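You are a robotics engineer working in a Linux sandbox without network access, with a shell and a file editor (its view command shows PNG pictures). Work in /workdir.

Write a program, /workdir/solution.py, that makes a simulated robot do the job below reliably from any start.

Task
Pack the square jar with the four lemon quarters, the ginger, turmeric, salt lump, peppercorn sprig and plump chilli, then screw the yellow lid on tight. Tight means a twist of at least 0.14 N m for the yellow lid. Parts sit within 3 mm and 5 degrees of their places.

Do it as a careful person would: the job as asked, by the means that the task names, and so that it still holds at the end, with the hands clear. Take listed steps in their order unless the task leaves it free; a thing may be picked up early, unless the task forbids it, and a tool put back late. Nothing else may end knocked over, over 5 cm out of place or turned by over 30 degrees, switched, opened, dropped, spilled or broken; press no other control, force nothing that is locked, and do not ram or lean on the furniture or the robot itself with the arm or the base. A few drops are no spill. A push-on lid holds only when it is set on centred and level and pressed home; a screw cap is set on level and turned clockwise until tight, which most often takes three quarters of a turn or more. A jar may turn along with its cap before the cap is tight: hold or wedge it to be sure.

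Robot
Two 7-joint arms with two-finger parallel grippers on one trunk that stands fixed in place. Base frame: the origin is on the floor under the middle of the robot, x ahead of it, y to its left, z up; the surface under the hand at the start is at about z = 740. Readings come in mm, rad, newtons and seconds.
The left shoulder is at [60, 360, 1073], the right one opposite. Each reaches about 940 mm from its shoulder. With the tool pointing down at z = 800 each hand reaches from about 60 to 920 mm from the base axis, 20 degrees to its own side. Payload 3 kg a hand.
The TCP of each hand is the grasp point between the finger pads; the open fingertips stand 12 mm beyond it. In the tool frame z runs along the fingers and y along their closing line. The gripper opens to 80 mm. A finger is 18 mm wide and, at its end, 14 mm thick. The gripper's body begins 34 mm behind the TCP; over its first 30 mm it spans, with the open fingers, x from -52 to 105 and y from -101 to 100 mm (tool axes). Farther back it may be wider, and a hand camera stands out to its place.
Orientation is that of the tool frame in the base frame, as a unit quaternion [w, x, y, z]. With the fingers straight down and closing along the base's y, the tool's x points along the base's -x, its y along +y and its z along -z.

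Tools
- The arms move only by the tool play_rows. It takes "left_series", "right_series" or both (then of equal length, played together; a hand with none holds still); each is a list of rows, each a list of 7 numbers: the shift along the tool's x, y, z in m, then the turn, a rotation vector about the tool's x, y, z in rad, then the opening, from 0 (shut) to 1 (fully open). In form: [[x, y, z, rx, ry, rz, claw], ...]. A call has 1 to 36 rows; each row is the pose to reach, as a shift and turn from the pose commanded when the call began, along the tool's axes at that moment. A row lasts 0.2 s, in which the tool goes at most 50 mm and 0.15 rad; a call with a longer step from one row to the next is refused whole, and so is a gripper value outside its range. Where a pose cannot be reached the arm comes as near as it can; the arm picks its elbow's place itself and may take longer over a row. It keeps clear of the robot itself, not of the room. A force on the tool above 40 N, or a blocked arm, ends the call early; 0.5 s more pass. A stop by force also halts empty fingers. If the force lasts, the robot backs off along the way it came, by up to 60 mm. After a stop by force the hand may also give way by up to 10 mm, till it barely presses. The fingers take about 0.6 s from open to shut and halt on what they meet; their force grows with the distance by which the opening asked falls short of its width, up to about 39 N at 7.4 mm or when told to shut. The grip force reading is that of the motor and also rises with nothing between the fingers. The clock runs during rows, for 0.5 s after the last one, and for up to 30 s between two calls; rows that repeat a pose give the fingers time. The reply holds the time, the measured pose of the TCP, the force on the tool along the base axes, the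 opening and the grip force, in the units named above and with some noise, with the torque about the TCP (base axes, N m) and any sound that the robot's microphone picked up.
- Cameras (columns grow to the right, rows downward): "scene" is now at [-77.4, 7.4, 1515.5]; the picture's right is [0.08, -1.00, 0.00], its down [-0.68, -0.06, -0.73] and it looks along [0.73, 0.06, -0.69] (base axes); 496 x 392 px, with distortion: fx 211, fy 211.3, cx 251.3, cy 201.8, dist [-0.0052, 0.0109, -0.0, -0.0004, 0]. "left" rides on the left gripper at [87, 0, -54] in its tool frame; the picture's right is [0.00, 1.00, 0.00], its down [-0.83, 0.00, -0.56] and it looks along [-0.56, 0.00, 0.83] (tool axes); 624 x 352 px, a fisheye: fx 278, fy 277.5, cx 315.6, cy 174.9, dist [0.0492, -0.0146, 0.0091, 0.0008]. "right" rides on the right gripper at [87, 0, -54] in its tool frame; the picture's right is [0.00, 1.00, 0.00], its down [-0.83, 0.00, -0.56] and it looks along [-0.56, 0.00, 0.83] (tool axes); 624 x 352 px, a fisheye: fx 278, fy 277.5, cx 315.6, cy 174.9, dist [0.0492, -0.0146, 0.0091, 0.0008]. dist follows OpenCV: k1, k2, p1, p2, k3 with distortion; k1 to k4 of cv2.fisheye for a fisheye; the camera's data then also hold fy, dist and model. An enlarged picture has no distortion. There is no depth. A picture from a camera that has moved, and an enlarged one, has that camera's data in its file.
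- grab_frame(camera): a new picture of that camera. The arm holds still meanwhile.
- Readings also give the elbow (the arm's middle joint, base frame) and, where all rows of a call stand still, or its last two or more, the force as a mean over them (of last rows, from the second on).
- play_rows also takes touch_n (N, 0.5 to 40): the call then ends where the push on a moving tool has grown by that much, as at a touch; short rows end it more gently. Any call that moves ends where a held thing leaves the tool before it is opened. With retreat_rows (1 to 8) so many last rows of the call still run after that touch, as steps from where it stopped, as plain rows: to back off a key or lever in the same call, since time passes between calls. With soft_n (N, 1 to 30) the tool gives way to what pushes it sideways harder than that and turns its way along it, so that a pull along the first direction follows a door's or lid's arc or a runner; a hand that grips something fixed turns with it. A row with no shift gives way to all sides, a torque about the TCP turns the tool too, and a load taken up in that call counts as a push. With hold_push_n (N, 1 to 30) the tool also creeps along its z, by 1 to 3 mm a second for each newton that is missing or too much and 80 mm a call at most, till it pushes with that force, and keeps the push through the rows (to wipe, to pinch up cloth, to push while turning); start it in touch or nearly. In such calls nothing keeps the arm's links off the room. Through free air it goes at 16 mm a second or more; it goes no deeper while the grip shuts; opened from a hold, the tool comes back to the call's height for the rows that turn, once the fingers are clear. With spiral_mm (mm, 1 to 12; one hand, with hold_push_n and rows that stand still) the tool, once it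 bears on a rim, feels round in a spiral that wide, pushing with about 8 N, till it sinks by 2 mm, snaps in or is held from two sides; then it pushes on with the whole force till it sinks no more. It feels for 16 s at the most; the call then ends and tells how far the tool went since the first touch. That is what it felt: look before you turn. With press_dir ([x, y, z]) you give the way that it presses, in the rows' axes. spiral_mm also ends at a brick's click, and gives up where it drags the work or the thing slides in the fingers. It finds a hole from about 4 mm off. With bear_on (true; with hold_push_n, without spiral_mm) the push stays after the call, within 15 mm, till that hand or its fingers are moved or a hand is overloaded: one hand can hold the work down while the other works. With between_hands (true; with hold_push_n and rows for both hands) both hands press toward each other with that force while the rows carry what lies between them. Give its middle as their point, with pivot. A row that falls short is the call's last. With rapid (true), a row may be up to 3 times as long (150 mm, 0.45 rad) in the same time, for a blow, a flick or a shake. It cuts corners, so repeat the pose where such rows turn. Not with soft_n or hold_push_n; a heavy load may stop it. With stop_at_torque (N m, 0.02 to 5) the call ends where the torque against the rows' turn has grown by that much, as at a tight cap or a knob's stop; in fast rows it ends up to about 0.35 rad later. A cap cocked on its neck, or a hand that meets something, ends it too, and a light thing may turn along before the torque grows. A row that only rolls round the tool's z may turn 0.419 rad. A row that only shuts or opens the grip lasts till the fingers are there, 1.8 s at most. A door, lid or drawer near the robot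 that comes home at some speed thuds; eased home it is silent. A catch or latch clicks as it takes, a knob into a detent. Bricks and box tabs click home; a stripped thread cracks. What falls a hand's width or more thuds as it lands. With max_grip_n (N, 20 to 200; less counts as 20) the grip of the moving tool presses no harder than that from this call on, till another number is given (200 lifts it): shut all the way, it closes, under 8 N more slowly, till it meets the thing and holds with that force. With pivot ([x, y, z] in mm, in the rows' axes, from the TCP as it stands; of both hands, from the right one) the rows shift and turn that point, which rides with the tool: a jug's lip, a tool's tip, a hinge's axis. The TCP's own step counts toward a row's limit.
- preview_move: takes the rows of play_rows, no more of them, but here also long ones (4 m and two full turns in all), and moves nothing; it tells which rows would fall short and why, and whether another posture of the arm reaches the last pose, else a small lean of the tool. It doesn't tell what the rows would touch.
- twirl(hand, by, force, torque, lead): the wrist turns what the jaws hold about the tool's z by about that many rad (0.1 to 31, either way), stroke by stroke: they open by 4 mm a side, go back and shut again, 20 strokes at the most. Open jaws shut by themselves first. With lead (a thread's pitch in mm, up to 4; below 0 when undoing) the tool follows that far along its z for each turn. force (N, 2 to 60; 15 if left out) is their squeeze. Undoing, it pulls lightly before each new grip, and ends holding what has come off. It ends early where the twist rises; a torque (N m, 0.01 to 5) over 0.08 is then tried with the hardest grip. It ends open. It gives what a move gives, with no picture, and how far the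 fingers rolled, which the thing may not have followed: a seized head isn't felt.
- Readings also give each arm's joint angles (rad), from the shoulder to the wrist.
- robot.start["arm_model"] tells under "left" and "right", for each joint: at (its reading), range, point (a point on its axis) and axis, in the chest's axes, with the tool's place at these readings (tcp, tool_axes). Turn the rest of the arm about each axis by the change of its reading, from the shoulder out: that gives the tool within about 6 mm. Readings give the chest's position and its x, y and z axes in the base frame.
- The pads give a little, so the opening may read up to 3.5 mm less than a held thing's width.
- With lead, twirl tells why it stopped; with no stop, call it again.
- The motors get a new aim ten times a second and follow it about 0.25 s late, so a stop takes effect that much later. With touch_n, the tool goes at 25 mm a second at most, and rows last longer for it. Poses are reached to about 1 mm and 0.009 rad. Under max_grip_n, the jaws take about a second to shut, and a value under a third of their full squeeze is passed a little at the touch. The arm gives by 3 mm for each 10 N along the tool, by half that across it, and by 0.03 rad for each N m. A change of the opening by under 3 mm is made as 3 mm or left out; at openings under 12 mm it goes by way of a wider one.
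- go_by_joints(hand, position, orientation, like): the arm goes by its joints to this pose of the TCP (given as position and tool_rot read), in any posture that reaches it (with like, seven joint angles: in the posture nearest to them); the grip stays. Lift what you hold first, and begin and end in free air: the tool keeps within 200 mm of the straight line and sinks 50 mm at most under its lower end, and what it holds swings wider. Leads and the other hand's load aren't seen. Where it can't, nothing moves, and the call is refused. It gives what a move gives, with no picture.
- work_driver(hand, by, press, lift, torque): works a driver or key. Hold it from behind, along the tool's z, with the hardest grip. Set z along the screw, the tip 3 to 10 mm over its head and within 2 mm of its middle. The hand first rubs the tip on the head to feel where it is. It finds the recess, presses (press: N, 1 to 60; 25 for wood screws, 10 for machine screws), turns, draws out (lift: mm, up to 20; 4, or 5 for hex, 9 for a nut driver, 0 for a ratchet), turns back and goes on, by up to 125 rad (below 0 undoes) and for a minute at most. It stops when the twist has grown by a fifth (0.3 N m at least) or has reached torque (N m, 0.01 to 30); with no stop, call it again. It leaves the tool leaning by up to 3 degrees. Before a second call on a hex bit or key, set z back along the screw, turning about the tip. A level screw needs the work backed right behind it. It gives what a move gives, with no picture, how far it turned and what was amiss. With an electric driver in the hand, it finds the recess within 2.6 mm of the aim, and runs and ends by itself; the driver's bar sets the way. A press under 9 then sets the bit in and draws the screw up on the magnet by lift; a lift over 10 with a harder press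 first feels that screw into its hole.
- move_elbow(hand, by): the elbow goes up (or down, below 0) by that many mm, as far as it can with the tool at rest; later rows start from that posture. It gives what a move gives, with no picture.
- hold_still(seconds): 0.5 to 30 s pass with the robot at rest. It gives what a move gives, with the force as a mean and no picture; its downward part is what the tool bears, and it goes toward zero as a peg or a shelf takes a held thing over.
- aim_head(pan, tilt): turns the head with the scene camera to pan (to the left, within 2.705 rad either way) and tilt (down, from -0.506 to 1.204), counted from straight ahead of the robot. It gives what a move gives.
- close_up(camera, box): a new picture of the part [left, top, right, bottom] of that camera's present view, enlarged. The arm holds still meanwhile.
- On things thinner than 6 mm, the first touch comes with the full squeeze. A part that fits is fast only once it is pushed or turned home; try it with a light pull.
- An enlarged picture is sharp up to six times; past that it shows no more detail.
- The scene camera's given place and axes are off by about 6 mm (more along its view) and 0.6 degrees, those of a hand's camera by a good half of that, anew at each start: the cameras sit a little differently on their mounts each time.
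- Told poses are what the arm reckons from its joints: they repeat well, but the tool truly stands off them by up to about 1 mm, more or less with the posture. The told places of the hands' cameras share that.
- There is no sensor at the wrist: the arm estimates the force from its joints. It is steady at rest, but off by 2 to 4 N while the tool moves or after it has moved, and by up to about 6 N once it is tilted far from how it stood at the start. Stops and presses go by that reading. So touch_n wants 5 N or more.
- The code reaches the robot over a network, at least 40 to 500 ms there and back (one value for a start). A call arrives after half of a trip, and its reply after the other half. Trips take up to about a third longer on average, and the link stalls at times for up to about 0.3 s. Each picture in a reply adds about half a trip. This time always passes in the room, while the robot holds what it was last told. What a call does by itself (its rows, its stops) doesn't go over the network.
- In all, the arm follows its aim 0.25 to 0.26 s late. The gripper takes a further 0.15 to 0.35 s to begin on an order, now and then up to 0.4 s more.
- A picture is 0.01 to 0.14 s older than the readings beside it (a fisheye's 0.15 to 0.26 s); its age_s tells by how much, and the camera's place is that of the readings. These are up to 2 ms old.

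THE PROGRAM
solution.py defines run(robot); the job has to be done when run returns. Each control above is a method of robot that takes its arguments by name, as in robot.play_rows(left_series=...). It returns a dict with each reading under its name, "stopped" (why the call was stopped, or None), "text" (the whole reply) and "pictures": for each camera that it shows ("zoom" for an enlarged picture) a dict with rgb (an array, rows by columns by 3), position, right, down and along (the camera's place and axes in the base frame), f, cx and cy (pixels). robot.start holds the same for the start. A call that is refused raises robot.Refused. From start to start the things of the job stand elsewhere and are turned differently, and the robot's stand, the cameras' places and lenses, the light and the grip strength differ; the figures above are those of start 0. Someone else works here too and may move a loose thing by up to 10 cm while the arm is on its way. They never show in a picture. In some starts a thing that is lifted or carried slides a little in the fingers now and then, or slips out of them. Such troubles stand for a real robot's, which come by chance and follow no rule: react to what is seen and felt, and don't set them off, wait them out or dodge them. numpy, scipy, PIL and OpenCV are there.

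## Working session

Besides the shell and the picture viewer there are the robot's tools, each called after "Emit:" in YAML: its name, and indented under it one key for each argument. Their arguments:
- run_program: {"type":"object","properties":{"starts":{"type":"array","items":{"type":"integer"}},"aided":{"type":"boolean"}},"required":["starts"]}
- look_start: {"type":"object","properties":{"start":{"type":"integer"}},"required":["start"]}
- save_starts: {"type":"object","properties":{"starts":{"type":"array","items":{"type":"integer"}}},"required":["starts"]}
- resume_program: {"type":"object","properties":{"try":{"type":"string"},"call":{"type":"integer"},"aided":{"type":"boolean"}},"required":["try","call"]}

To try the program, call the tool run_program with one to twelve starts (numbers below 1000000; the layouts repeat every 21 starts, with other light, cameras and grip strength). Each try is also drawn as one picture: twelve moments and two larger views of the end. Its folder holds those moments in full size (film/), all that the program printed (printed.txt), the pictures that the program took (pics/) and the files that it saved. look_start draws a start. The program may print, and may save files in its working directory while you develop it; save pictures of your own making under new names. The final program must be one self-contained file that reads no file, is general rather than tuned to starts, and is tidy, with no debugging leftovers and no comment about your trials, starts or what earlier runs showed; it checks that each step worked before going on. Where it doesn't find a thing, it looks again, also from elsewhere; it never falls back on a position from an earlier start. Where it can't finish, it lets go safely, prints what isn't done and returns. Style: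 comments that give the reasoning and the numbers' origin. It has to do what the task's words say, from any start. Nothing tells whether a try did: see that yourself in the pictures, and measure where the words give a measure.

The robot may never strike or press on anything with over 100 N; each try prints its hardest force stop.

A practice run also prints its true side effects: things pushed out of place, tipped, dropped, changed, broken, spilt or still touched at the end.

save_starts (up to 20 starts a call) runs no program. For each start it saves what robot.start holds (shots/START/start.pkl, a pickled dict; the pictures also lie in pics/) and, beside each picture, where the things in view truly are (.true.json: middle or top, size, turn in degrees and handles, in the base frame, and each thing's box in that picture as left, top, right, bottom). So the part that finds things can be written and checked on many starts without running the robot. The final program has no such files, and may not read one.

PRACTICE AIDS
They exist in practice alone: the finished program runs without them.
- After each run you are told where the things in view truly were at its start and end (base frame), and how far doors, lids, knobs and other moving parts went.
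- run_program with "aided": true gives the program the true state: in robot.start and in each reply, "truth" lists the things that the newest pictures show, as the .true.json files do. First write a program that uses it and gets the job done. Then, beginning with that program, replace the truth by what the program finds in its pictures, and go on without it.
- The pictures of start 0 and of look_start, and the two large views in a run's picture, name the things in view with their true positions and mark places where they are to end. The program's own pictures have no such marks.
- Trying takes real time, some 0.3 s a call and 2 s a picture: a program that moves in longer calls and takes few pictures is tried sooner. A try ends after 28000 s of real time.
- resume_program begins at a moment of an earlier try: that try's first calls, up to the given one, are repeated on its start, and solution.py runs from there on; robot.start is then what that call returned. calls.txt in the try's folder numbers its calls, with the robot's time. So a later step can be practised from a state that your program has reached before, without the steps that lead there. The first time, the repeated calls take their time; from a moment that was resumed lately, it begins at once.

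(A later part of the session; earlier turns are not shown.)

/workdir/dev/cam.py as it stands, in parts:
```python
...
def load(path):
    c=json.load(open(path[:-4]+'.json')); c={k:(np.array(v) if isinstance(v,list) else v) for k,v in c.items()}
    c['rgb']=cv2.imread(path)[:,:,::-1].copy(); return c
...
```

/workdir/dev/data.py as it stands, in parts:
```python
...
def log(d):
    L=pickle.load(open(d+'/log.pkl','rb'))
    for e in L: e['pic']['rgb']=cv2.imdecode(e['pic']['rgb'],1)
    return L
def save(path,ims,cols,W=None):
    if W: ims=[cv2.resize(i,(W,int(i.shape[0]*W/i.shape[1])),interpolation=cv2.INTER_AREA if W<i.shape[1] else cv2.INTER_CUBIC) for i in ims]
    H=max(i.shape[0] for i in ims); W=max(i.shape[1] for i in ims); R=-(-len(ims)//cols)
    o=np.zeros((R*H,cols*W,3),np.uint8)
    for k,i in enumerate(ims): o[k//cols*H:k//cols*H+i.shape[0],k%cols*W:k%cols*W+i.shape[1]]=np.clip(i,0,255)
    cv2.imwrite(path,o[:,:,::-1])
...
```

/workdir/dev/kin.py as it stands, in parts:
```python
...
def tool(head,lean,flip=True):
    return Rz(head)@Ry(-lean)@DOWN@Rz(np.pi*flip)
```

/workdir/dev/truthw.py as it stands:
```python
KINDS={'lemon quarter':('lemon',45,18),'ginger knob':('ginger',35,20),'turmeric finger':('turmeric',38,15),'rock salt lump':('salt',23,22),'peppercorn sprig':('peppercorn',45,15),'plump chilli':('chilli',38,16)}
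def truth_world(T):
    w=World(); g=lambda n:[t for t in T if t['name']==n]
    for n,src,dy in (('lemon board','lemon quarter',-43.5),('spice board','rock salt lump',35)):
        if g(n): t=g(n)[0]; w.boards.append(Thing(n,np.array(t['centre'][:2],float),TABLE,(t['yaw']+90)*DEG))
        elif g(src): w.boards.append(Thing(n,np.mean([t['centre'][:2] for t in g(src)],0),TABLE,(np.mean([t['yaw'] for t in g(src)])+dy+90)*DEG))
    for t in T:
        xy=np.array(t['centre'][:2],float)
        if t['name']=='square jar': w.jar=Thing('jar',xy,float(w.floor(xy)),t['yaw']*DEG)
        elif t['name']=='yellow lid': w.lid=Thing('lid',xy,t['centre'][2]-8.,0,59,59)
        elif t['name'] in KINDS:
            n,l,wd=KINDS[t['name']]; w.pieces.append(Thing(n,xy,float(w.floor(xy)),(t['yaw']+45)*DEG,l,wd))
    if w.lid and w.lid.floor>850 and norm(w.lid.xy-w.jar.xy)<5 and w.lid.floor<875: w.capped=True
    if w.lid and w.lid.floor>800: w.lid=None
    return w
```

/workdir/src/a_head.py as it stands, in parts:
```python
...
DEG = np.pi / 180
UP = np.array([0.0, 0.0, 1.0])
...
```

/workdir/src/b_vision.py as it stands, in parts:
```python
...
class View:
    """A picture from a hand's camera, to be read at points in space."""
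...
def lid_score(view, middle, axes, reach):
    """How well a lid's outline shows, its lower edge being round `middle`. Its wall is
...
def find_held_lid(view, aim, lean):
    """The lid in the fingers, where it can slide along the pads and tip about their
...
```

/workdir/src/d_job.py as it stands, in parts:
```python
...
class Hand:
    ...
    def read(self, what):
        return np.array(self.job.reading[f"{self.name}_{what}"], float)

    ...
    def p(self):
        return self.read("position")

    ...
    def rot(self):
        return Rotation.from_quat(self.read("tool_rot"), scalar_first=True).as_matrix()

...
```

```bash
cd /workdir/runs && grep -v '   turned' 043_start50/out.txt | tail -14 | cut -c1-220; grep '   turned' 043_start50/out.txt | cut -c1-120 | tail -16; echo ==52; sed -n 1,32p 043_start52/out.txt | cut -c1-220
```

```text
       confirm jar 0.4/-22 doubt 0.26 
   [542] play_rows ['play', 'slide', 'seat'] stopped in row 21 (left hand): touch; the commanded pose now lies on t []
       seat [-0.3 -0.1  0.2]
   [548] moved yellow lid [794.0, 106.0, 955.0] -> [793.0, 108.0, 867.0] yaw -102.0 -103.0 tilt 0
       survey #56 capped jar 3.3/-1 boards ['0.15', '0.04'] jar 0.00
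[551] #56 screw
       confirm lid 2.9 doubt 0.23 
       confirm lid 0.8 doubt 0.21 
   [703] play_rows ['play', 'stroke', 'screw'] stopped in row 3 (left hand): the torque grew by the amount asked; the []
   [708] play_rows ['play', 'stroke', 'screw'] stopped in row 3 (left hand): the torque grew by the amount asked; the []
   [725] moved yellow lid [793.0, 108.0, 867.0] -> [794.0, 107.0, 863.0] yaw -103.0 -135.0 tilt 0
       survey #60 capped jar 0.4/3 boards ['0.18', '0.06'] jar 0.00
The jar is packed and its lid is tight.
end 737.4 cpu 102 [('pepper', 801.0), ('ginger', 778.0), ('lemon ', 754.0), ('lemon ', 761.0), ('lemon ', 756.0), ('plump ', 785.0), ('turmer', 786.0), ('rock s', 782.0)]
   turned 270 torque -0.10 False [792.5 106.7 872.8] [ 0.4 -0.2  0.6] 57.9
   turned 280 torque -0.10 False [792.4 106.9 872.6] [ 0.7 -0.9  1.1] 57.9
   turned 290 torque -0.07 False [792.6 107.  872.6] [-0.8 -0.3  0. ] 57.9
   turned 300 torque 0.04 False [792.4 107.3 872.4] [ 0.2 -0.8 -0.4] 57.9
   turned 310 torque -0.11 False [792.6 106.9 872.4] [-2.   3.9  0. ] 57.9
   turned 320 torque -0.11 False [792.6 107.  872.3] [-0.2  1.6 -0.4] 57.9
   turned 330 torque 0.04 False [793.1 107.6 872.1] [ 1.4  1.3 -0.1] 57.7
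   turned 340 torque 0.03 False [793.1 107.6 872. ] [ 0.2  0.1 -0.5] 57.7
   turned 350 torque -0.06 False [793.1 107.6 871.9] [2.6 0.  0.8] 57.7
   turned 360 torque 0.10 False [793.1 107.6 871.8] [ 0.9 -1.1 -1. ] 57.7
   turned 370 torque 0.09 False [793.1 107.5 871.7] [1.2 0.2 0.1] 57.7
   turned 380 torque 0.11 False [793.1 107.4 871.6] [ 0.1  0.7 -0.8] 57.7
   turned 390 torque 0.14 False [793.1 107.4 872.1] [ 1.7 -0.7 -0.4] 57.7
   turned 400 torque 0.26 False [793.5 107.7 872.1] [-0.4 -1.4  0. ] 57.9
   turned 410 torque -0.14 True [792.8 106.3 871.1] [ 2.6 -0.5  0.5] 58.1
   turned 420 torque -0.09 True [793.5 106.9 870.9] [ 1.5 -2.2  0.2] 58.1
==52
       calibrate (array([ 88.5,  -2.6, -57. ]), array([-0.2,  0.1, -0.1])) (array([ 83.4,   0.4, -52.4]), array([-0.1, -0. , -0. ]))
       survey #8  jar 1.1/4 | lid 0.4 | chi 0.5 | pep 0.5 | lem 5.0 | gin 2.9 | tur 2.5 | sal 2.5 | lem 4.5 | lem 4.6 | lem 4.2 boards ['0.12', '0.02'] jar 0.46
[52] #8 fetch lemon [750.5 253.9] left facing -4 lean 30 cost 2.3
       confirm lem 4.7 doubt 0.85 
       fetch width 15.2 force 17.5
       confirm jar 1.3/-11 doubt 0.46 
       survey #12  jar 0.2/4 | lid 0.8 | tur 1.3 | sal 3.5 | gin 4.2 | pep 2.1 | chi 2.7 | lem 4.6 | lem 5.1 | lem 5.1 boards ['0.10', '0.03'] jar 0.44
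[114] #12 fetch lemon [766.6 331.3] left facing -4 lean 30 cost 2.0
       confirm lem 3.8 doubt 0.53 
       fetch width 15.1 force 19.4
       confirm jar 1.2/-11 doubt 0.48 
       survey #16  jar 0.1/4 | lid 0.6 | tur 1.4 | gin 4.0 | sal 3.5 | pep 2.0 | chi 3.2 | lem 4.7 | lem 5.1 boards ['0.09', '0.04'] jar 0.42
[168] #16 fetch lemon [845.5 241.9] left facing -24 lean 20 cost 2.8
       confirm lem 5.3 doubt 0.72 
       fetch width 15.2 force 17.8
       confirm jar 2.4/-11 doubt 0.45 
       survey #20  jar 0.2/4 | lid 0.5 | tur 1.4 | gin 4.3 | sal 3.6 | pep 2.4 | chi 3.5 | lem 4.6 boards ['0.08', '0.04'] jar 0.42
[222] #20 fetch lemon [860.2 315.6] left facing -1 lean 30 cost 1.6
       confirm lem 4.0 doubt 0.63 
       fetch width 15.3 force 19.8
   [259] moved lemon board [810.0, 287.0, 745.0] -> [809.0, 283.0, 745.0] yaw -97.0 -97.0 tilt 0
       confirm jar 1.4/-11 doubt 0.45 
       survey #24  jar 0.5/4 | lid 0.7 | gin 4.2 | tur 1.7 | sal 3.4 | pep 2.3 | chi 3.1 boards ['0.10', '0.04'] jar 0.42
[276] #24 fetch ginger [654.2   4.2] right facing -351 lean 30 cost 2.8
       confirm gin 2.5 doubt 0.38 
       fetch width 20.2 force 16.9
       confirm jar 1.8/-11 doubt 0.29 
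       survey #28  jar 0.2/4 | lid 0.6 | tur 1.8 | sal 3.1 | pep 1.9 | chi 3.0 boards ['0.10', '0.06'] jar 0.42
[328] #28 fetch turmeric [662.8 -84.4] right facing -165 lean 30 cost 2.4
       confirm tur 2.1 doubt 0.33 
       fetch width 14.1 force 15.8
       confirm jar 0.4/-11 doubt 0.28 
```

```bash
cd /workdir/runs && cat > /workdir/dev/lidrel.py <<'EOF'
import pickle,sys,numpy as np,glob
from scipy.spatial.transform import Rotation as R
np.set_printoptions(precision=1,suppress=True,linewidth=200)
for d in sys.argv[1:]:
    L=pickle.load(open(d+'/log.pkl','rb')); out=[]
    for i,e in enumerate(L):
        if e['load']=='lid' and e['truth'] and e['cam']=='left':
            t=[t for t in e['truth'] if t['name']=='yellow lid']
            if t:
                r=e['reading']; rot=R.from_quat(r['left_tool_rot'],scalar_first=True).as_matrix()
                out.append('#%d z%.0f %s tilt %s w%.1f'%(i,r['left_position'][2],rot.T@(np.array(t[0]['centre'])-r['left_position']),t[0]['tilt'],r['left_gripper_width']))
    print(d[-14:],' | '.join(out))
EOF
python /workdir/dev/lidrel.py 043_* 038_*; grep -n -B3 -A6 spiral 043_start73/calls.txt | cut -c1-330
```

```text
043_start102 #52 z963 [-0.9 -0.3  8. ] tilt 0 w57.5 | #53 z963 [ 0.  -0.1  7.9] tilt 0 w57.5
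043_start103 #55 z963 [-1.2  0.6  7.3] tilt 0 w57.4 | #56 z963 [-1.5  0.6  6.7] tilt 0 w57.4
043_start1090 #55 z963 [-0.3  0.4  7.1] tilt 0 w58.0 | #56 z962 [-0.9 -0.3  7.4] tilt 0 w58.0
043_start50 #52 z962 [0.9 0.2 7.1] tilt 0 w57.7 | #53 z962 [1.3 0.8 7.3] tilt 0 w57.7
043_start52 #47 z963 [-0.5 -0.1  7.8] tilt 0 w57.7 | #48 z962 [-0.6 -0.2  8.5] tilt 0 w57.7
043_start70 #47 z963 [0.8 0.3 7.9] tilt 0 w57.4 | #48 z962 [0.1 0.1 7.1] tilt 0 w57.4
043_start73 #47 z963 [-0.1 -0.6  6.8] tilt 0 w57.8 | #48 z963 [-0.2 -0.5 11. ] tilt 0 w57.8
043_start82 #60 z963 [-0.9  0.   6.2] tilt 0 w57.7 | #61 z962 [ 0.1 -0.   6.5] tilt 0 w57.7
043_start85 #55 z963 [0.4 0.4 7.6] tilt 0 w58.0 | #56 z963 [0.4 0.6 8.4] tilt 0 w58.0
043_start87 #47 z963 [-0.2  0.   8.3] tilt 0 w57.0 | #48 z963 [-1.  -0.1  7. ] tilt 0 w57.0
043_start91 #52 z963 [ 1.3 -0.3  7.1] tilt 0 w57.3 | #53 z963 [ 1.4 -0.5  7.8] tilt 0 w57.3
043_start92 #52 z963 [0.4 0.6 7.8] tilt 0 w57.4 | #53 z963 [0.9 1.6 7.7] tilt 0 w57.4
038_start1090 
038_start31 #52 z963 [-0.8 -0.2  7. ] tilt 0 w57.8 | #53 z963 [-0.3  0.   6.9] tilt 0 w57.8
038_start50 #58 z963 [0.6 0.1 7.4] tilt 0 w57.7 | #59 z963 [1.  0.3 7.9] tilt 0 w57.7
038_start51 #47 z964 [0.2 0.2 6.6] tilt 0 w57.8 | #48 z963 [0.3 0.3 7.1] tilt 0 w57.8
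038_start52 #52 z963 [3.1 0.3 7.3] tilt 0 w57.1 | #53 z963 [ 3.1 -0.1  7. ] tilt 0 w57.1
038_start53 #52 z963 [-1.2  1.2  7.6] tilt 0 w57.6 | #53 z963 [-1.1  1.   9.1] tilt 1 w57.6
038_start54 #54 z963 [-0.8 -0.9  7.6] tilt 0 w57.0 | #55 z962 [-0.8 -1.6  7.3] tilt 0 w57.0
038_start55 #50 z963 [-1.8 -0.3  7.9] tilt 0 w57.0 | #51 z963 [-1.5 -0.3  8. ] tilt 0 w57.0
038_start56 #52 z963 [-0.2  0.3  7.1] tilt 0 w58.0 | #53 z963 [-0.8  0.2  7. ] tilt 0 w58.0
038_start57 #55 z963 [ 1.6 -0.7  7.6] tilt 0 w57.8 | #56 z963 [ 0.8 -0.6  8.4] tilt 0 w57.8
038_start58 #47 z962 [2.4 0.4 8.1] tilt 0 w57.6 | #48 z963 [2.  0.2 8. ] tilt 0 w57.6
038_start59 #55 z962 [ 0.6 -0.1  7.5] tilt 0 w57.2 | #56 z963 [ 0.9 -0.5  8.1] tilt 0 w57.2
```

```bash
cd /workdir && export OMP_NUM_THREADS=1 OPENBLAS_NUM_THREADS=1 && cat dev/data.py | head -40; cat > dev/held.py <<'EOF'
import pickle,sys,glob
from multiprocessing import Pool
exec(open('/workdir/src/a_head.py').read()+open('/workdir/src/b_vision.py').read())
np.set_printoptions(precision=1,suppress=True,linewidth=200)
def view(e):
    r=e['reading']; c=e['cam']; pic=dict(e['pic']); pic['rgb']=cv2.imdecode(pic['rgb'],1)
    rot=Rotation.from_quat(r[c+'_tool_rot'],scalar_first=True).as_matrix()
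    return View(pic,np.array(r[c+'_position']),rot,r[c+'_gripper_width'],e['load'] is not None,*e['cal'])
def do(d):
    L=pickle.load(open(d+'/log.pkl','rb')); out=[]; errs=[]
    for i,e in enumerate(L):
        if e['load']=='lid' and e['truth'] and e['cam']=='left':
            t=[t for t in e['truth'] if t['name']=='yellow lid']
            if not t: continue
            v=view(e); true=v.tool.T@(np.array(t[0]['centre'])-8*UP-v.tcp)
            lean=np.arcsin(np.clip(v.tool[2,0],-1,1))
            a,l=find_held_lid(v,v.tool.T@(-16*UP),lean)
            errs.append(np.r_[a[0],a[2],(l-lean)/DEG]); out.append('%s true %s'%(errs[-1]-[0,16,0],true[[0,2]]-[0,16]))
    return d[-14:]+' '+' | '.join(out)+(' diff %s'%(errs[1]-errs[0]) if len(errs)>1 else '')
if __name__=='__main__':
    with Pool(2) as p: print('\n'.join(p.map(do,[d for a in sys.argv[1:] for d in sorted(glob.glob('/workdir/runs/%s_*'%a))],1)))
EOF
python dev/held.py 043 038 033
```

```text
import pickle,glob,cv2,numpy as np
def runs(pat='0*'):
    return sorted(d[:-8] for d in glob.glob(f'/workdir/runs/{pat}/log.pkl') if d.split('/')[-2]>='014')
def log(d):
    L=pickle.load(open(d+'/log.pkl','rb'))
    for e in L: e['pic']['rgb']=cv2.imdecode(e['pic']['rgb'],1)
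    return L
def save(path,ims,cols,W=None):
    if W: ims=[cv2.resize(i,(W,int(i.shape[0]*W/i.shape[1])),interpolation=cv2.INTER_AREA if W<i.shape[1] else cv2.INTER_CUBIC) for i in ims]
    H=max(i.shape[0] for i in ims); W=max(i.shape[1] for i in ims); R=-(-len(ims)//cols)
    o=np.zeros((R*H,cols*W,3),np.uint8)
    for k,i in enumerate(ims): o[k//cols*H:k//cols*H+i.shape[0],k%cols*W:k%cols*W+i.shape[1]]=np.clip(i,0,255)
    cv2.imwrite(path,o[:,:,::-1])
exec(open('/workdir/src/a_head.py').read()+open('/workdir/src/b_vision.py').read()+open('/workdir/dev/truthw.py').read(),globals())
np.set_printoptions(precision=2,suppress=True,linewidth=170)
def mkview(pic,r,h,cal=(None,(0,0,0)),loaded=False):
    return View(pic,np.array(r[h+'_position']),Rotation.from_quat(r[h+'_tool_rot'],scalar_first=True).as_matrix(),r[h+'_gripper_width'],loaded,*cal)
def view(e,cal=(None,(0,0,0))): return mkview(e['pic'],e['reading'],e['cam'],cal,bool(e['load']) and e['reading'][e['cam']+'_gripper_force']>5)
def start(s): return pickle.load(open(f'/workdir/shots/{s}/start.pkl','rb'))

def mounts(d,L=None):
    import os
    if os.path.exists(d+'/cal.pkl'): return pickle.load(open(d+'/cal.pkl','rb'))
    L=L or log(d); S=start(int(d.split('start')[1])); out={}
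    for h in HANDS:
        m=find_mount(mkview(S['pictures'][h],S,h))
        vs=[view(e,(m,(0,0,0))) for e in L[:8] if e['cam']==h and e['kind']!='zoom']
        lids=[find_lid(v,AREA,TABLE) for v in vs]
        t=find_tilt(vs,[at(l.xy,748) for l in lids]) if all(lids) else np.zeros(3)
        print(d,h,m,t/DEG,[l and l.xy for l in lids])
        out[h]=(m,t)
    pickle.dump(out,open(d+'/cal.pkl','wb')); return out
def tr(e,name):
    t=[t for t in e['truth'] if t['name']==name]; return t[0] if t else None
def ortho(v,xy,z,half,res,img=None):
    g=np.arange(-half,half+res/2,res); G=np.stack(np.meshgrid(g,g,indexing='ij'),-1)
    return v.sample(at(xy+G,z),v.picture['rgb'].astype(np.float32) if img is None else img)
RING=heading(np.arange(0,360,7.5)*DEG)
s/043_start102 [ 1.1 -0.6 -2.4] true [-0.9  0. ] | [ 0.9 -0.5 -3. ] true [ 0.  -0.1] diff [-0.1  0.  -0.6]
s/043_start103 [-0.1 -0.8 -1.5] true [-1.2 -0.7] | [-0.6 -0.5 -1.2] true [-1.5 -1.3] diff [-0.5  0.3  0.3]
/043_start1090 [ 0.1 -1.1 -1.8] true [-0.3 -0.9] | [ 0.5 -1.8 -2.7] true [-0.8 -0.6] diff [ 0.4 -0.6 -0.9]
ns/043_start50 [ 3.  -1.7 -1.2] true [ 2.6 -1.1] | [ 3.1 -1.8 -1.1] true [ 3.  -0.9] diff [ 0.1 -0.1  0.1]
ns/043_start52 [ 1.5 -2.5 -0.6] true [-0.5 -0.2] | [ 2.4 -7.3  7.8] true [-0.6  0.5] diff [ 1.  -4.8  8.3]
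ns/043_start70 [ 2.5 -1.   3.8] true [ 0.9 -0.1] | [ 2.6 -1.9 -0.3] true [ 0.1 -0.9] diff [ 0.  -0.9 -4.2]
ns/043_start73 [ 3.2 -3.6 -3.4] true [-0.1 -1.2] | [ 3.7 -2.5  3.6] true [-0.1  3. ] diff [0.5 1.1 6.9]
ns/043_start82 [ 1.1 -2.5 -0.5] true [-1.  -1.8] | [ 0.4 -2.2 -0.9] true [ 0.2 -1.5] diff [-0.7  0.3 -0.4]
ns/043_start85 [ 1.4 -1.4 -0.6] true [ 0.4 -0.4] | [ 1.2 -1.4 -1.1] true [0.4 0.4] diff [-0.2 -0.1 -0.6]
ns/043_start87 [ 1.  -1.9 -1.8] true [-0.2  0.3] | [ 1.6 -3.7 -0.1] true [-1. -1.] diff [ 0.7 -1.8  1.6]
ns/043_start91 [ 3.9 -2.  -1.3] true [ 2.9 -1.1] | [ 4.1 -2.3 -1.8] true [ 3.1 -0.4] diff [ 0.2 -0.3 -0.5]
ns/043_start92 [ 3.1 -1.1 -1.3] true [ 2.1 -0.4] | [ 3.6 -1.1 -1.1] true [ 2.6 -0.5] diff [0.5 0.1 0.2]
/038_start1090 
ns/038_start31 [ 3.  -1.3 -1.4] true [ 0.9 -1.2] | [ 3.3 -1.5 -1.8] true [ 1.4 -1.3] diff [ 0.3 -0.2 -0.5]
ns/038_start50 [ 3.1 -1.8 -1.5] true [ 2.2 -0.7] | [ 3.6 -2.1 -1.5] true [ 2.7 -0.3] diff [ 0.5 -0.3  0. ]
ns/038_start51 [ 1.6 -3.1 -1.5] true [ 0.2 -1.4] | [ 1.1 -2.6 -1.2] true [ 0.3 -0.9] diff [-0.5  0.4  0.3]
ns/038_start52 [ 8.1 -4.7 -1.8] true [ 6.4 -1.4] | [ 7.1 -3.8 -1.5] true [ 6.3 -1.7] diff [-1.   0.8  0.3]
ns/038_start53 [-0.4 -0.4 -1.2] true [-1.1 -0.4] | [ 0.3 -0.7 -2.4] true [-1.1  1.1] diff [ 0.6 -0.4 -1.2]
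ns/038_start54 [ 1.3 -1.2 -1.4] true [-0.8 -0.4] | [ 1.7 -1.6 -2.7] true [-0.8 -0.7] diff [ 0.4 -0.3 -1.3]
ns/038_start55 [ 1.6 -2.7 -1.9] true [-1.8 -0.1] | [ 2.1 -2.7 -1.4] true [-1.5  0. ] diff [ 0.5 -0.   0.5]
ns/038_start56 [ 2.2 -3.1 -2.3] true [-0.2 -0.9] | [ 1.3 -2.3 -1.1] true [-0.8 -1. ] diff [-1.   0.8  1.2]
ns/038_start57 [ 3.7 -1.8 -1.2] true [ 3.2 -0.5] | [ 4.1 -2.1 -1.7] true [2.5 0.2] diff [ 0.4 -0.4 -0.6]
ns/038_start58 [ 6.6 -2.4 -1.4] true [ 5.6 -0.6] | [ 8.9 -2.6  0.8] true [ 5.2 -0.7] diff [ 2.3 -0.2  2.2]
ns/038_start59 [ 3.9 -1.5 -1.5] true [ 2.2 -0.6] | [ 4.2 -1.7 -2.1] true [ 2.5 -0.1] diff [ 0.3 -0.2 -0.6]
/033_start1000 [ 0.  -2.4 -1.2] true [-1.3 -2.1] | [ 0.3 -2.5 -2.3] true [-1.5 -2.1] diff [ 0.3 -0.1 -1.2]
/033_start1007 [ 0.1 -4.2 -2.5] true [-1.3 -3.3] | [ 0.1 -3.9 -2.1] true [-1.4 -2.7] diff [0.  0.3 0.3]
/033_start1008 [ 2.6 -5.5 -3.3] true [-0.9 -2.7] | [ 1.8 -4.6 -1.2] true [-0.5 -2. ] diff [-0.8  1.   2.2]
/033_start1010 [ 1.4 -2.3  1.6] true [-0.9 -2. ] | [ 1.2 -3.  -2. ] true [-0.7 -1.8] diff [-0.1 -0.7 -3.7]
/033_start1013 [ 2.1 -5.6 -1.2] true [ 0.4 -3.4] | [ 1.7 -4.7  0.1] true [ 0.4 -3.1] diff [-0.4  0.9  1.3]
/033_start1016 [ 3.1 -3.2 -2.3] true [ 2.8 -1.3] | [ 2.9 -2.9 -2. ] true [ 3.  -0.4] diff [-0.2  0.3  0.3]
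/033_start1020 [ 3.9 -1.6 -1.4] true [ 3.3 -0.1] | [ 4.1 -2.3 -1.6] true [ 3.7 -0.1] diff [ 0.2 -0.6 -0.3]
/033_start1089 [ 1.9 -3.2 -1.1] true [ 0.6 -2.5] | [ 1.1 -3.1 -0.8] true [ 0.9 -2.2] diff [-0.7  0.1  0.3]
/033_start1090 [ 3.9 -1.4 -1.5] true [ 2.5 -0.8] | [ 4.5 -0.8  0.6] true [ 3.2 -0.4] diff [0.6 0.6 2.1]
ns/033_start15 [ 2.5 -1.9 -1.1] true [ 1.9 -0. ] | [ 2.5 -1.6 -0.9] true [ 1.5 -1. ] diff [-0.1  0.4  0.2]
uns/033_start3 [-0.9 -3.2 -1.6] true [-1.6 -2.2] | [-0.1 -3.7 -2.5] true [-2. -2.] diff [ 0.8 -0.5 -0.9]
ns/033_start31 [ 3.5 -0.5 -1. ] true [ 1.7 -0.5] | [ 3.7 -0.8 -1.6] true [2.3 0.1] diff [ 0.2 -0.3 -0.7]
```

```bash
cd /workdir && export OMP_NUM_THREADS=1 OPENBLAS_NUM_THREADS=1 && cat > dev/v1.py <<'EOF'
exec(open('/workdir/dev/data.py').read())
ims=[]
for d in ('043_start73','043_start52','043_start70'):
    L=log('/workdir/runs/'+d)
    for i in (47,48):
        e=L[i]; ims.append(e['pic']['rgb'][90:352,150:480])
save('/workdir/pics/held1.png',ims,2,700)
EOF
python dev/v1.py
```

```text
(no output)
```

View /workdir/pics/held1.png

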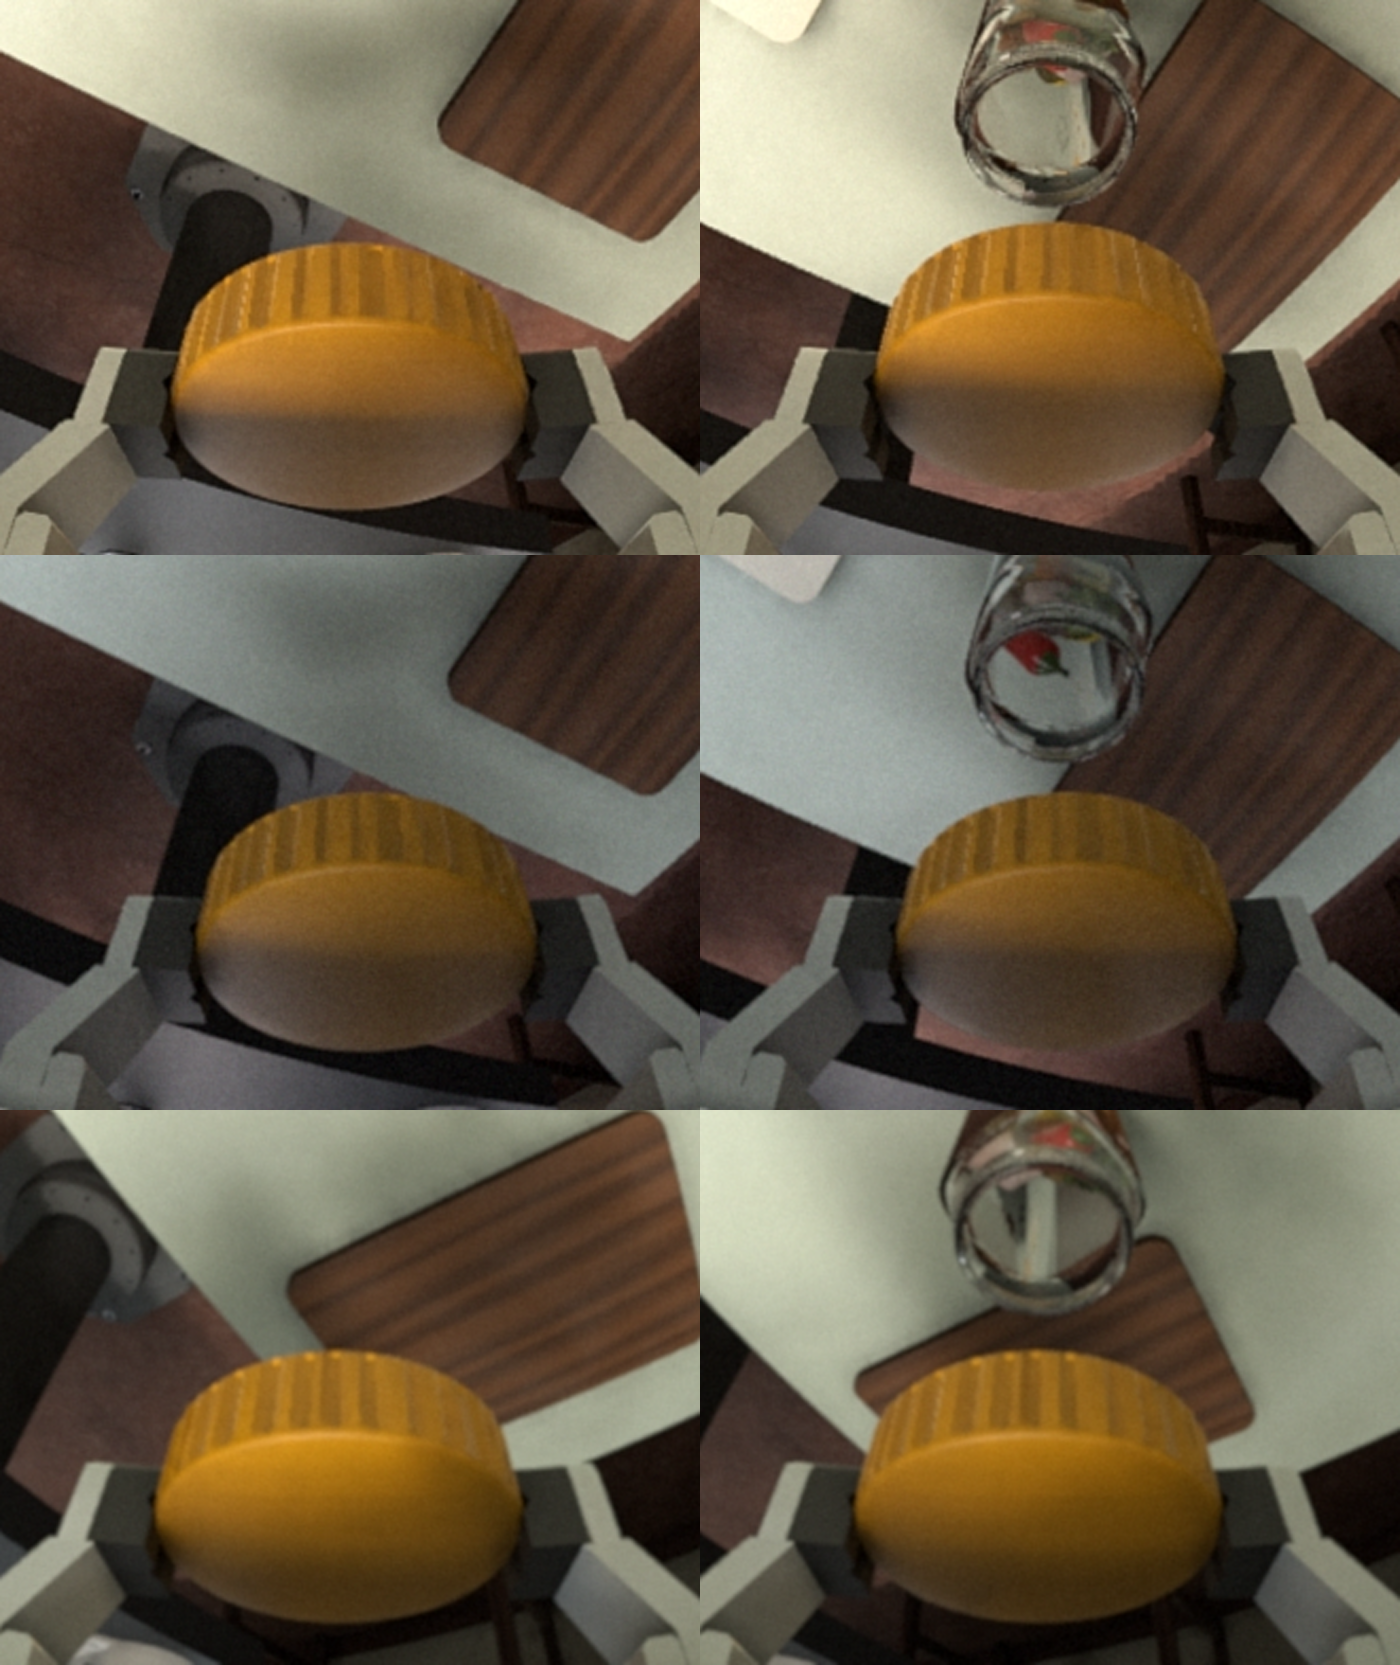

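```bash
cd /workdir && export OMP_NUM_THREADS=1 OPENBLAS_NUM_THREADS=1 && cat > dev/held2.py <<'EOF'
import pickle,sys,glob
from multiprocessing import Pool
exec(open('/workdir/dev/held.py').read().split('def do(')[0])
def sag(view,aim):
    drops=np.arange(-6,16,0.25)
    s=lid_score(view,view.tcp+view.tool@aim-drops[:,None]*UP,np.eye(3),1.2)
    return drops[s.argmax()],s.max()
def do(d):
    L=pickle.load(open(d+'/log.pkl','rb')); out=[]; errs=[]
    for i,e in enumerate(L):
        if e['load']=='lid' and e['truth'] and e['cam']=='left':
            t=[t for t in e['truth'] if t['name']=='yellow lid']
            if not t: continue
            v=view(e); aim=v.tool.T@(-16*UP); true=np.array(t[0]['centre'])-8*UP-v.tcp+16*UP
            s,sc=sag(v,aim); errs.append(s); out.append('%.2f (%.2f) true %.1f x %.1f'%(s,sc,-true[2],true@v.tool[:,0]))
    return d[-14:]+' '+' | '.join(out)+(' diff %.2f'%(errs[1]-errs[0]) if len(errs)>1 else '')
if __name__=='__main__':
    with Pool(2) as p: print('\n'.join(p.map(do,[d for a in sys.argv[1:] for d in sorted(glob.glob('/workdir/runs/%s_*'%a))],1)))
EOF
python dev/held2.py 043 038 033
```

```text
s/043_start102 0.50 (0.96) true -0.0 x -1.0 | 1.50 (0.96) true -0.1 x 0.0 diff 1.00
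s/043_start103 0.00 (0.95) true -0.7 x -1.2 | 0.00 (0.95) true -1.3 x -1.5 diff 0.00
/043_start1090 -0.25 (0.97) true -0.9 x -0.3 | -0.50 (0.96) true -0.6 x -0.9 diff -0.25
ns/043_start50 -0.75 (0.92) true -0.9 x -0.7 | -1.00 (0.90) true -0.6 x -0.3 diff -0.25
ns/043_start52 -0.75 (0.79) true -0.2 x -0.5 | 0.00 (0.76) true 0.5 x -0.6 diff 0.75
ns/043_start70 -1.00 (0.85) true -0.1 x 0.8 | 0.00 (0.88) true -0.9 x 0.0 diff 1.00
ns/043_start73 0.00 (0.89) true -1.2 x -0.1 | 4.75 (0.73) true 3.0 x -0.2 diff 4.75
ns/043_start82 -1.00 (0.86) true -1.8 x -0.9 | -0.75 (0.88) true -1.5 x 0.1 diff 0.25
ns/043_start85 0.75 (0.89) true -0.4 x 0.4 | 0.50 (0.87) true 0.4 x 0.4 diff -0.25
ns/043_start87 -0.75 (0.96) true 0.3 x -0.2 | -2.25 (0.88) true -1.0 x -1.0 diff -1.50
ns/043_start91 -0.75 (0.94) true -0.8 x -0.3 | -0.75 (0.94) true -0.1 x -0.2 diff 0.00
ns/043_start92 0.25 (0.93) true -0.3 x -1.2 | 0.50 (0.94) true -0.3 x -0.8 diff 0.25
/038_start1090 
ns/038_start31 0.00 (0.95) true -1.3 x -2.5 | -0.25 (0.96) true -1.3 x -1.9 diff -0.25
ns/038_start50 -0.50 (0.92) true -0.6 x -1.1 | -1.00 (0.92) true -0.1 x -0.7 diff -0.50
ns/038_start51 -1.75 (0.86) true -1.4 x 0.2 | -0.50 (0.87) true -0.9 x 0.3 diff 1.25
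ns/038_start52 -0.75 (0.88) true -0.1 x -0.2 | -1.50 (0.88) true -0.4 x -0.2 diff -0.75
ns/038_start53 0.25 (0.96) true -0.4 x -1.2 | 0.75 (0.97) true 1.1 x -1.1 diff 0.50
ns/038_start54 1.00 (0.93) true -0.4 x -0.9 | 1.25 (0.94) true -0.7 x -0.8 diff 0.25
ns/038_start55 -0.25 (0.93) true -0.1 x -1.8 | -0.25 (0.94) true -0.0 x -1.5 diff 0.00
ns/038_start56 0.00 (0.89) true -0.9 x -0.2 | -0.50 (0.90) true -1.0 x -0.8 diff -0.50
ns/038_start57 0.50 (0.94) true -0.2 x -0.0 | 0.50 (0.94) true 0.4 x -0.8 diff 0.00
ns/038_start58 0.00 (0.89) true 0.4 x -0.9 | 0.25 (0.90) true 0.1 x -1.3 diff 0.25
ns/038_start59 0.50 (0.93) true -0.5 x -1.1 | -0.25 (0.95) true 0.1 x -0.8 diff -0.75
/033_start1000 -2.50 (0.88) true -2.1 x -1.3 | -2.25 (0.91) true -2.1 x -1.5 diff 0.25
/033_start1007 -3.50 (0.94) true -3.3 x -1.3 | -2.75 (0.94) true -2.7 x -1.5 diff 0.75
/033_start1008 -2.00 (0.94) true -2.7 x -0.8 | -2.00 (0.93) true -2.0 x -0.6 diff 0.00
/033_start1010 -0.75 (0.95) true -2.0 x -1.0 | -1.00 (0.96) true -1.8 x -0.7 diff -0.25
/033_start1013 -3.25 (0.87) true -3.4 x 0.3 | -3.50 (0.87) true -3.1 x 0.4 diff -0.25
/033_start1016 -1.75 (0.91) true -1.0 x -0.5 | -2.25 (0.90) true -0.1 x -0.3 diff -0.50
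/033_start1020 0.50 (0.91) true 0.2 x -0.0 | 0.00 (0.93) true 0.3 x 0.4 diff -0.50
/033_start1089 -1.25 (0.85) true -2.5 x 0.5 | -1.25 (0.90) true -2.2 x 0.9 diff 0.00
/033_start1090 -0.75 (0.93) true -0.6 x -0.8 | 0.00 (0.93) true -0.1 x -0.1 diff 0.75
ns/033_start15 -1.00 (0.97) true -0.0 x -1.4 | -0.75 (0.97) true -1.0 x -1.8 diff 0.25
uns/033_start3 -3.25 (0.94) true -2.2 x -1.5 | -3.00 (0.95) true -2.0 x -2.0 diff 0.25
ns/033_start31 0.25 (0.91) true -0.5 x -1.6 | 1.00 (0.94) true 0.2 x -1.1 diff 0.75
```

```bash
cd /workdir/runs && for d in 043_*; do echo -n "$d: "; grep '  confirm' $d/out.txt | awk '$2!="jar"{printf "%s %s  ", $2,$3} END{print ""}'; echo -n "      jar: "; grep '  confirm jar' $d/out.txt | awk '{split($3,a,"/"); printf "%s ", a[1]} END{print ""}'; echo -n "      grip: "; grep 'fetch width' $d/out.txt | awk '{printf "%s/%s ", $3,$5} END{print ""}'; done; cat /workdir/dev/raw.py | head -30; ls /workdir/dev
```

```text
043_start102: lem 3.4  lem 3.9  lem 3.6  lem 3.4  gin 2.3  tur 2.6  sal 1.5  pep 0.5  chi 0.4  lid 0.7  lid 0.8  lid 0.5  
      jar: 1.5 1.4 1.5 1.2 1.5 1.3 1.3 1.5 0.9 1.8 1.7 
      grip: 15.4/13.1 15.4/11.6 15.4/13.3 15.0/10.0 20.0/16.6 14.7/10.4 22.8/16.5 14.0/7.7 14.3/7.8 57.5/28.0 
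043_start103: lem 3.3  lem 3.9  lem 3.1  lem 2.6  gin 2.5  tur 2.5  sal 1.8  pep 0.3  chi 1.2  lid 1.8  lid 0.9  lid 0.9  
      jar: 1.4 1.6 1.7 1.6 1.4 1.1 1.0 1.3 1.3 0.5 2.4 2.0 
      grip: 14.8/15.9 14.8/18.1 15.2/18.1 14.8/14.9 20.0/17.3 14.4/14.0 24.8/16.6 13.3/10.7 13.7/13.0 57.4/43.3 
043_start1090: lem 4.4  lem 3.8  lem 3.8  lem 3.9  gin 2.7  tur 2.4  sal 0.4  pep 0.7  chi 1.2  lid 0.7  lid 0.9  lid 0.3  
      jar: 0.5 0.7 0.6 0.8 0.4 1.8 1.4 0.5 1.3 1.2 1.2 0.3 
      grip: 15.7/9.5 15.5/9.9 15.8/11.5 15.5/9.5 20.2/18.4 14.8/7.8 22.3/20.4 13.5/11.7 14.6/7.9 58.0/21.3 
043_start50: lem 2.7  lem 3.1  lem 3.0  lem 2.8  gin 1.3  tur 4.7  sal 1.9  pep 1.1  chi 1.7  lid 1.7  lid 2.9  lid 0.8  
      jar: 0.5 0.4 0.6 0.9 0.3 2.5 3.2 2.0 2.1 0.4 0.4 
      grip: 16.1/11.4 15.7/11.1 15.9/11.3 15.9/11.3 20.2/15.9 14.7/6.8 23.0/20.1 12.5/8.8 14.6/7.7 57.7/20.0 
043_start52: lem 4.7  lem 3.8  lem 5.3  lem 4.0  gin 2.5  tur 2.1  sal 4.8  pep 1.5  chi 1.0  lid 0.6  lid 0.9  lid 0.2  
      jar: 1.3 1.2 2.4 1.4 1.8 0.4 0.9 1.1 0.7 1.2 
      grip: 15.2/17.5 15.1/19.4 15.2/17.8 15.3/19.8 20.2/16.9 14.1/15.8 18.9/16.8 13.5/13.0 13.6/14.4 57.7/44.5 
043_start70: lem 3.1  lem 3.6  lem 3.8  lem 3.2  gin 3.3  tur 2.5  sal 3.6  pep 1.7  chi 0.5  lid 0.6  lid 0.9  lid 0.5  
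      jar: 1.2 0.3 0.5 0.9 1.5 1.0 0.3 0.8 0.4 0.8 
      grip: 15.0/16.6 15.1/16.6 15.1/13.5 15.4/18.2 20.8/16.8 14.2/11.2 19.9/17.6 13.9/9.5 14.2/11.4 57.4/30.6 
043_start73: lem 2.7  lem 2.3  lem 3.4  lem 2.7  gin 0.9  tur 2.6  sal 2.6  pep 0.7  chi 1.4  lid 0.8  lid 1.3  lid 1.9  
      jar: 0.7 0.5 0.6 0.4 1.6 1.5 1.3 1.8 1.1 1.8 
      grip: 15.5/15.3 14.9/15.1 14.9/13.8 15.5/14.9 19.8/15.8 14.2/9.1 22.8/16.2 13.9/8.5 13.9/11.5 57.8/27.1 
043_start82: lem 3.3  lem 3.7  lem 3.0  lem 2.7  gin 3.0  tur 2.9  sal 1.2  pep 1.4  chi 0.5  lid 1.2  lid 0.7  lid 0.8  lid 0.8  
      jar: 1.6 1.2 1.2 1.2 1.1 0.6 0.9 1.3 0.9 1.1 1.2 0.7 
      grip: 15.0/15.0 15.0/15.5 15.4/17.5 15.4/16.9 21.3/17.5 14.3/14.1 19.9/19.8 13.6/9.4 14.0/11.6 57.7/28.3 
043_start85: lem 3.5  lem 4.4  lem 4.2  lem 3.5  gin 2.2  tur 3.2  sal 1.1  pep 0.3  chi 1.0  lid 0.8  lid 1.1  lid 0.4  
      jar: 0.9 0.4 1.2 0.2 2.2 1.2 1.2 0.6 1.1 0.8 1.2 1.0 
      grip: 15.6/11.2 16.1/12.5 15.6/11.9 15.0/11.7 19.6/19.9 14.4/11.5 22.4/19.9 13.9/6.4 14.2/8.1 58.0/19.4 
043_start87: lem 3.0  lem 3.3  lem 3.3  lem 3.3  gin 2.4  tur 2.9  sal 1.4  pep 0.1  chi 0.9  lid 0.9  lid 0.9  lid 0.8  
      jar: 1.3 0.7 0.9 1.2 1.0 1.3 1.0 1.2 1.3 0.7 
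      grip: 15.0/17.5 15.0/18.0 15.4/19.8 15.0/19.0 21.0/20.5 14.0/15.2 23.4/20.6 13.6/12.0 14.0/15.2 57.0/42.6 
043_start91: lem 3.0  lem 3.1  lem 3.3  lem 3.4  gin 2.7  tur 2.8  sal 3.1  pep 0.7  chi 0.8  lid 0.9  lid 0.3  lid 0.7  
      jar: 0.3 1.1 0.3 0.8 0.3 0.9 0.6 0.4 0.9 0.3 0.9 
      grip: 15.1/17.9 14.9/18.0 14.9/18.6 14.7/18.8 20.8/20.3 13.7/18.8 19.7/20.7 13.4/13.9 13.9/15.5 57.3/43.2 
043_start92: lem 2.6  lem 2.3  lem 2.5  lem 2.0  gin 2.7  tur 3.1  sal 3.0  pep 2.4  chi 0.3  lid 2.5  lid 0.8  lid 1.9  
      jar: 2.1 1.8 1.7 2.2 1.6 1.2 1.8 1.4 1.7 1.9 2.0 
      grip: 14.8/18.1 14.8/18.3 14.8/20.1 14.8/15.4 19.4/20.8 14.1/12.6 20.5/20.4 13.7/11.5 14.4/12.8 57.4/43.3 
import numpy as np
from scipy.spatial.transform import Rotation
np.set_printoptions(precision=1,suppress=True,linewidth=200)
UP=np.array([0,0,1.]); DEG=np.pi/180
class R:
    def __init__(s,robot,h='left'): s.robot=robot; s.r=robot.start; s.h=h; s.op=0
    @property
    def p(s): return np.array(s.r[s.h+'_position'])
    @property
    def rot(s): return Rotation.from_quat(s.r[s.h+'_tool_rot'],scalar_first=True).as_matrix()
    def g(s,k): return np.array(s.r[s.h+'_'+k])
    def play(s,steps,**k):
        s.r=s.robot.play_rows(**{s.h+'_series':[[*(np.array(x[:3])/1000).tolist(),*map(float,x[3:]),s.op/80] for x in steps]},**k); return s.r['stopped']
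    def slide(s,p,rot=None,step=30,**k):
        w=np.r_[s.rot.T@(p-s.p),Rotation.from_matrix(s.rot.T@(s.rot if rot is None else rot)).as_rotvec()]
        n=int(min(max(np.linalg.norm(w[:3])/step,np.linalg.norm(w[3:])/0.12),35))+1
        return s.play(np.linspace(0,w,n+1)[1:],**k)
    def grip(s,w,f=20): s.op=w; s.play([np.zeros(6)],max_grip_n=f)
    def truth(s,cam=None,names=('square jar','yellow lid')):
        T=s.robot.grab_frame(camera=cam or s.h)['truth']
        return {t['name']:t for t in T if t['name'] in names}
    def say(s,tag,cam=None):
        T=s.truth(cam); print(tag,s.p,s.g('force'),s.g('gripper_width'),[(n[:3],t['centre'],t['yaw'],t['tilt']) for n,t in T.items()])
        return T
aid.py
ba.py
base.py
build.sh
cam.py
col.py
data.py
e1.py
ev.py
ex.py
held.py
held2.py
jarset.py
jev.py
kin.py
lay.py
lidrel.py
model.py
mont.py
raw.py
res.py
rimset.py
scenes.py
sum.sh
t.py
t2.py
t3.py
t4.py
t5.py
t6.py
tour.py
truthw.py
v1.py
v10.py
v11.py
v12.py
v2.py
v3.py
v3h.py
v4.py
v5.py
v6.py
v7.py
v8.py
v9.py
```

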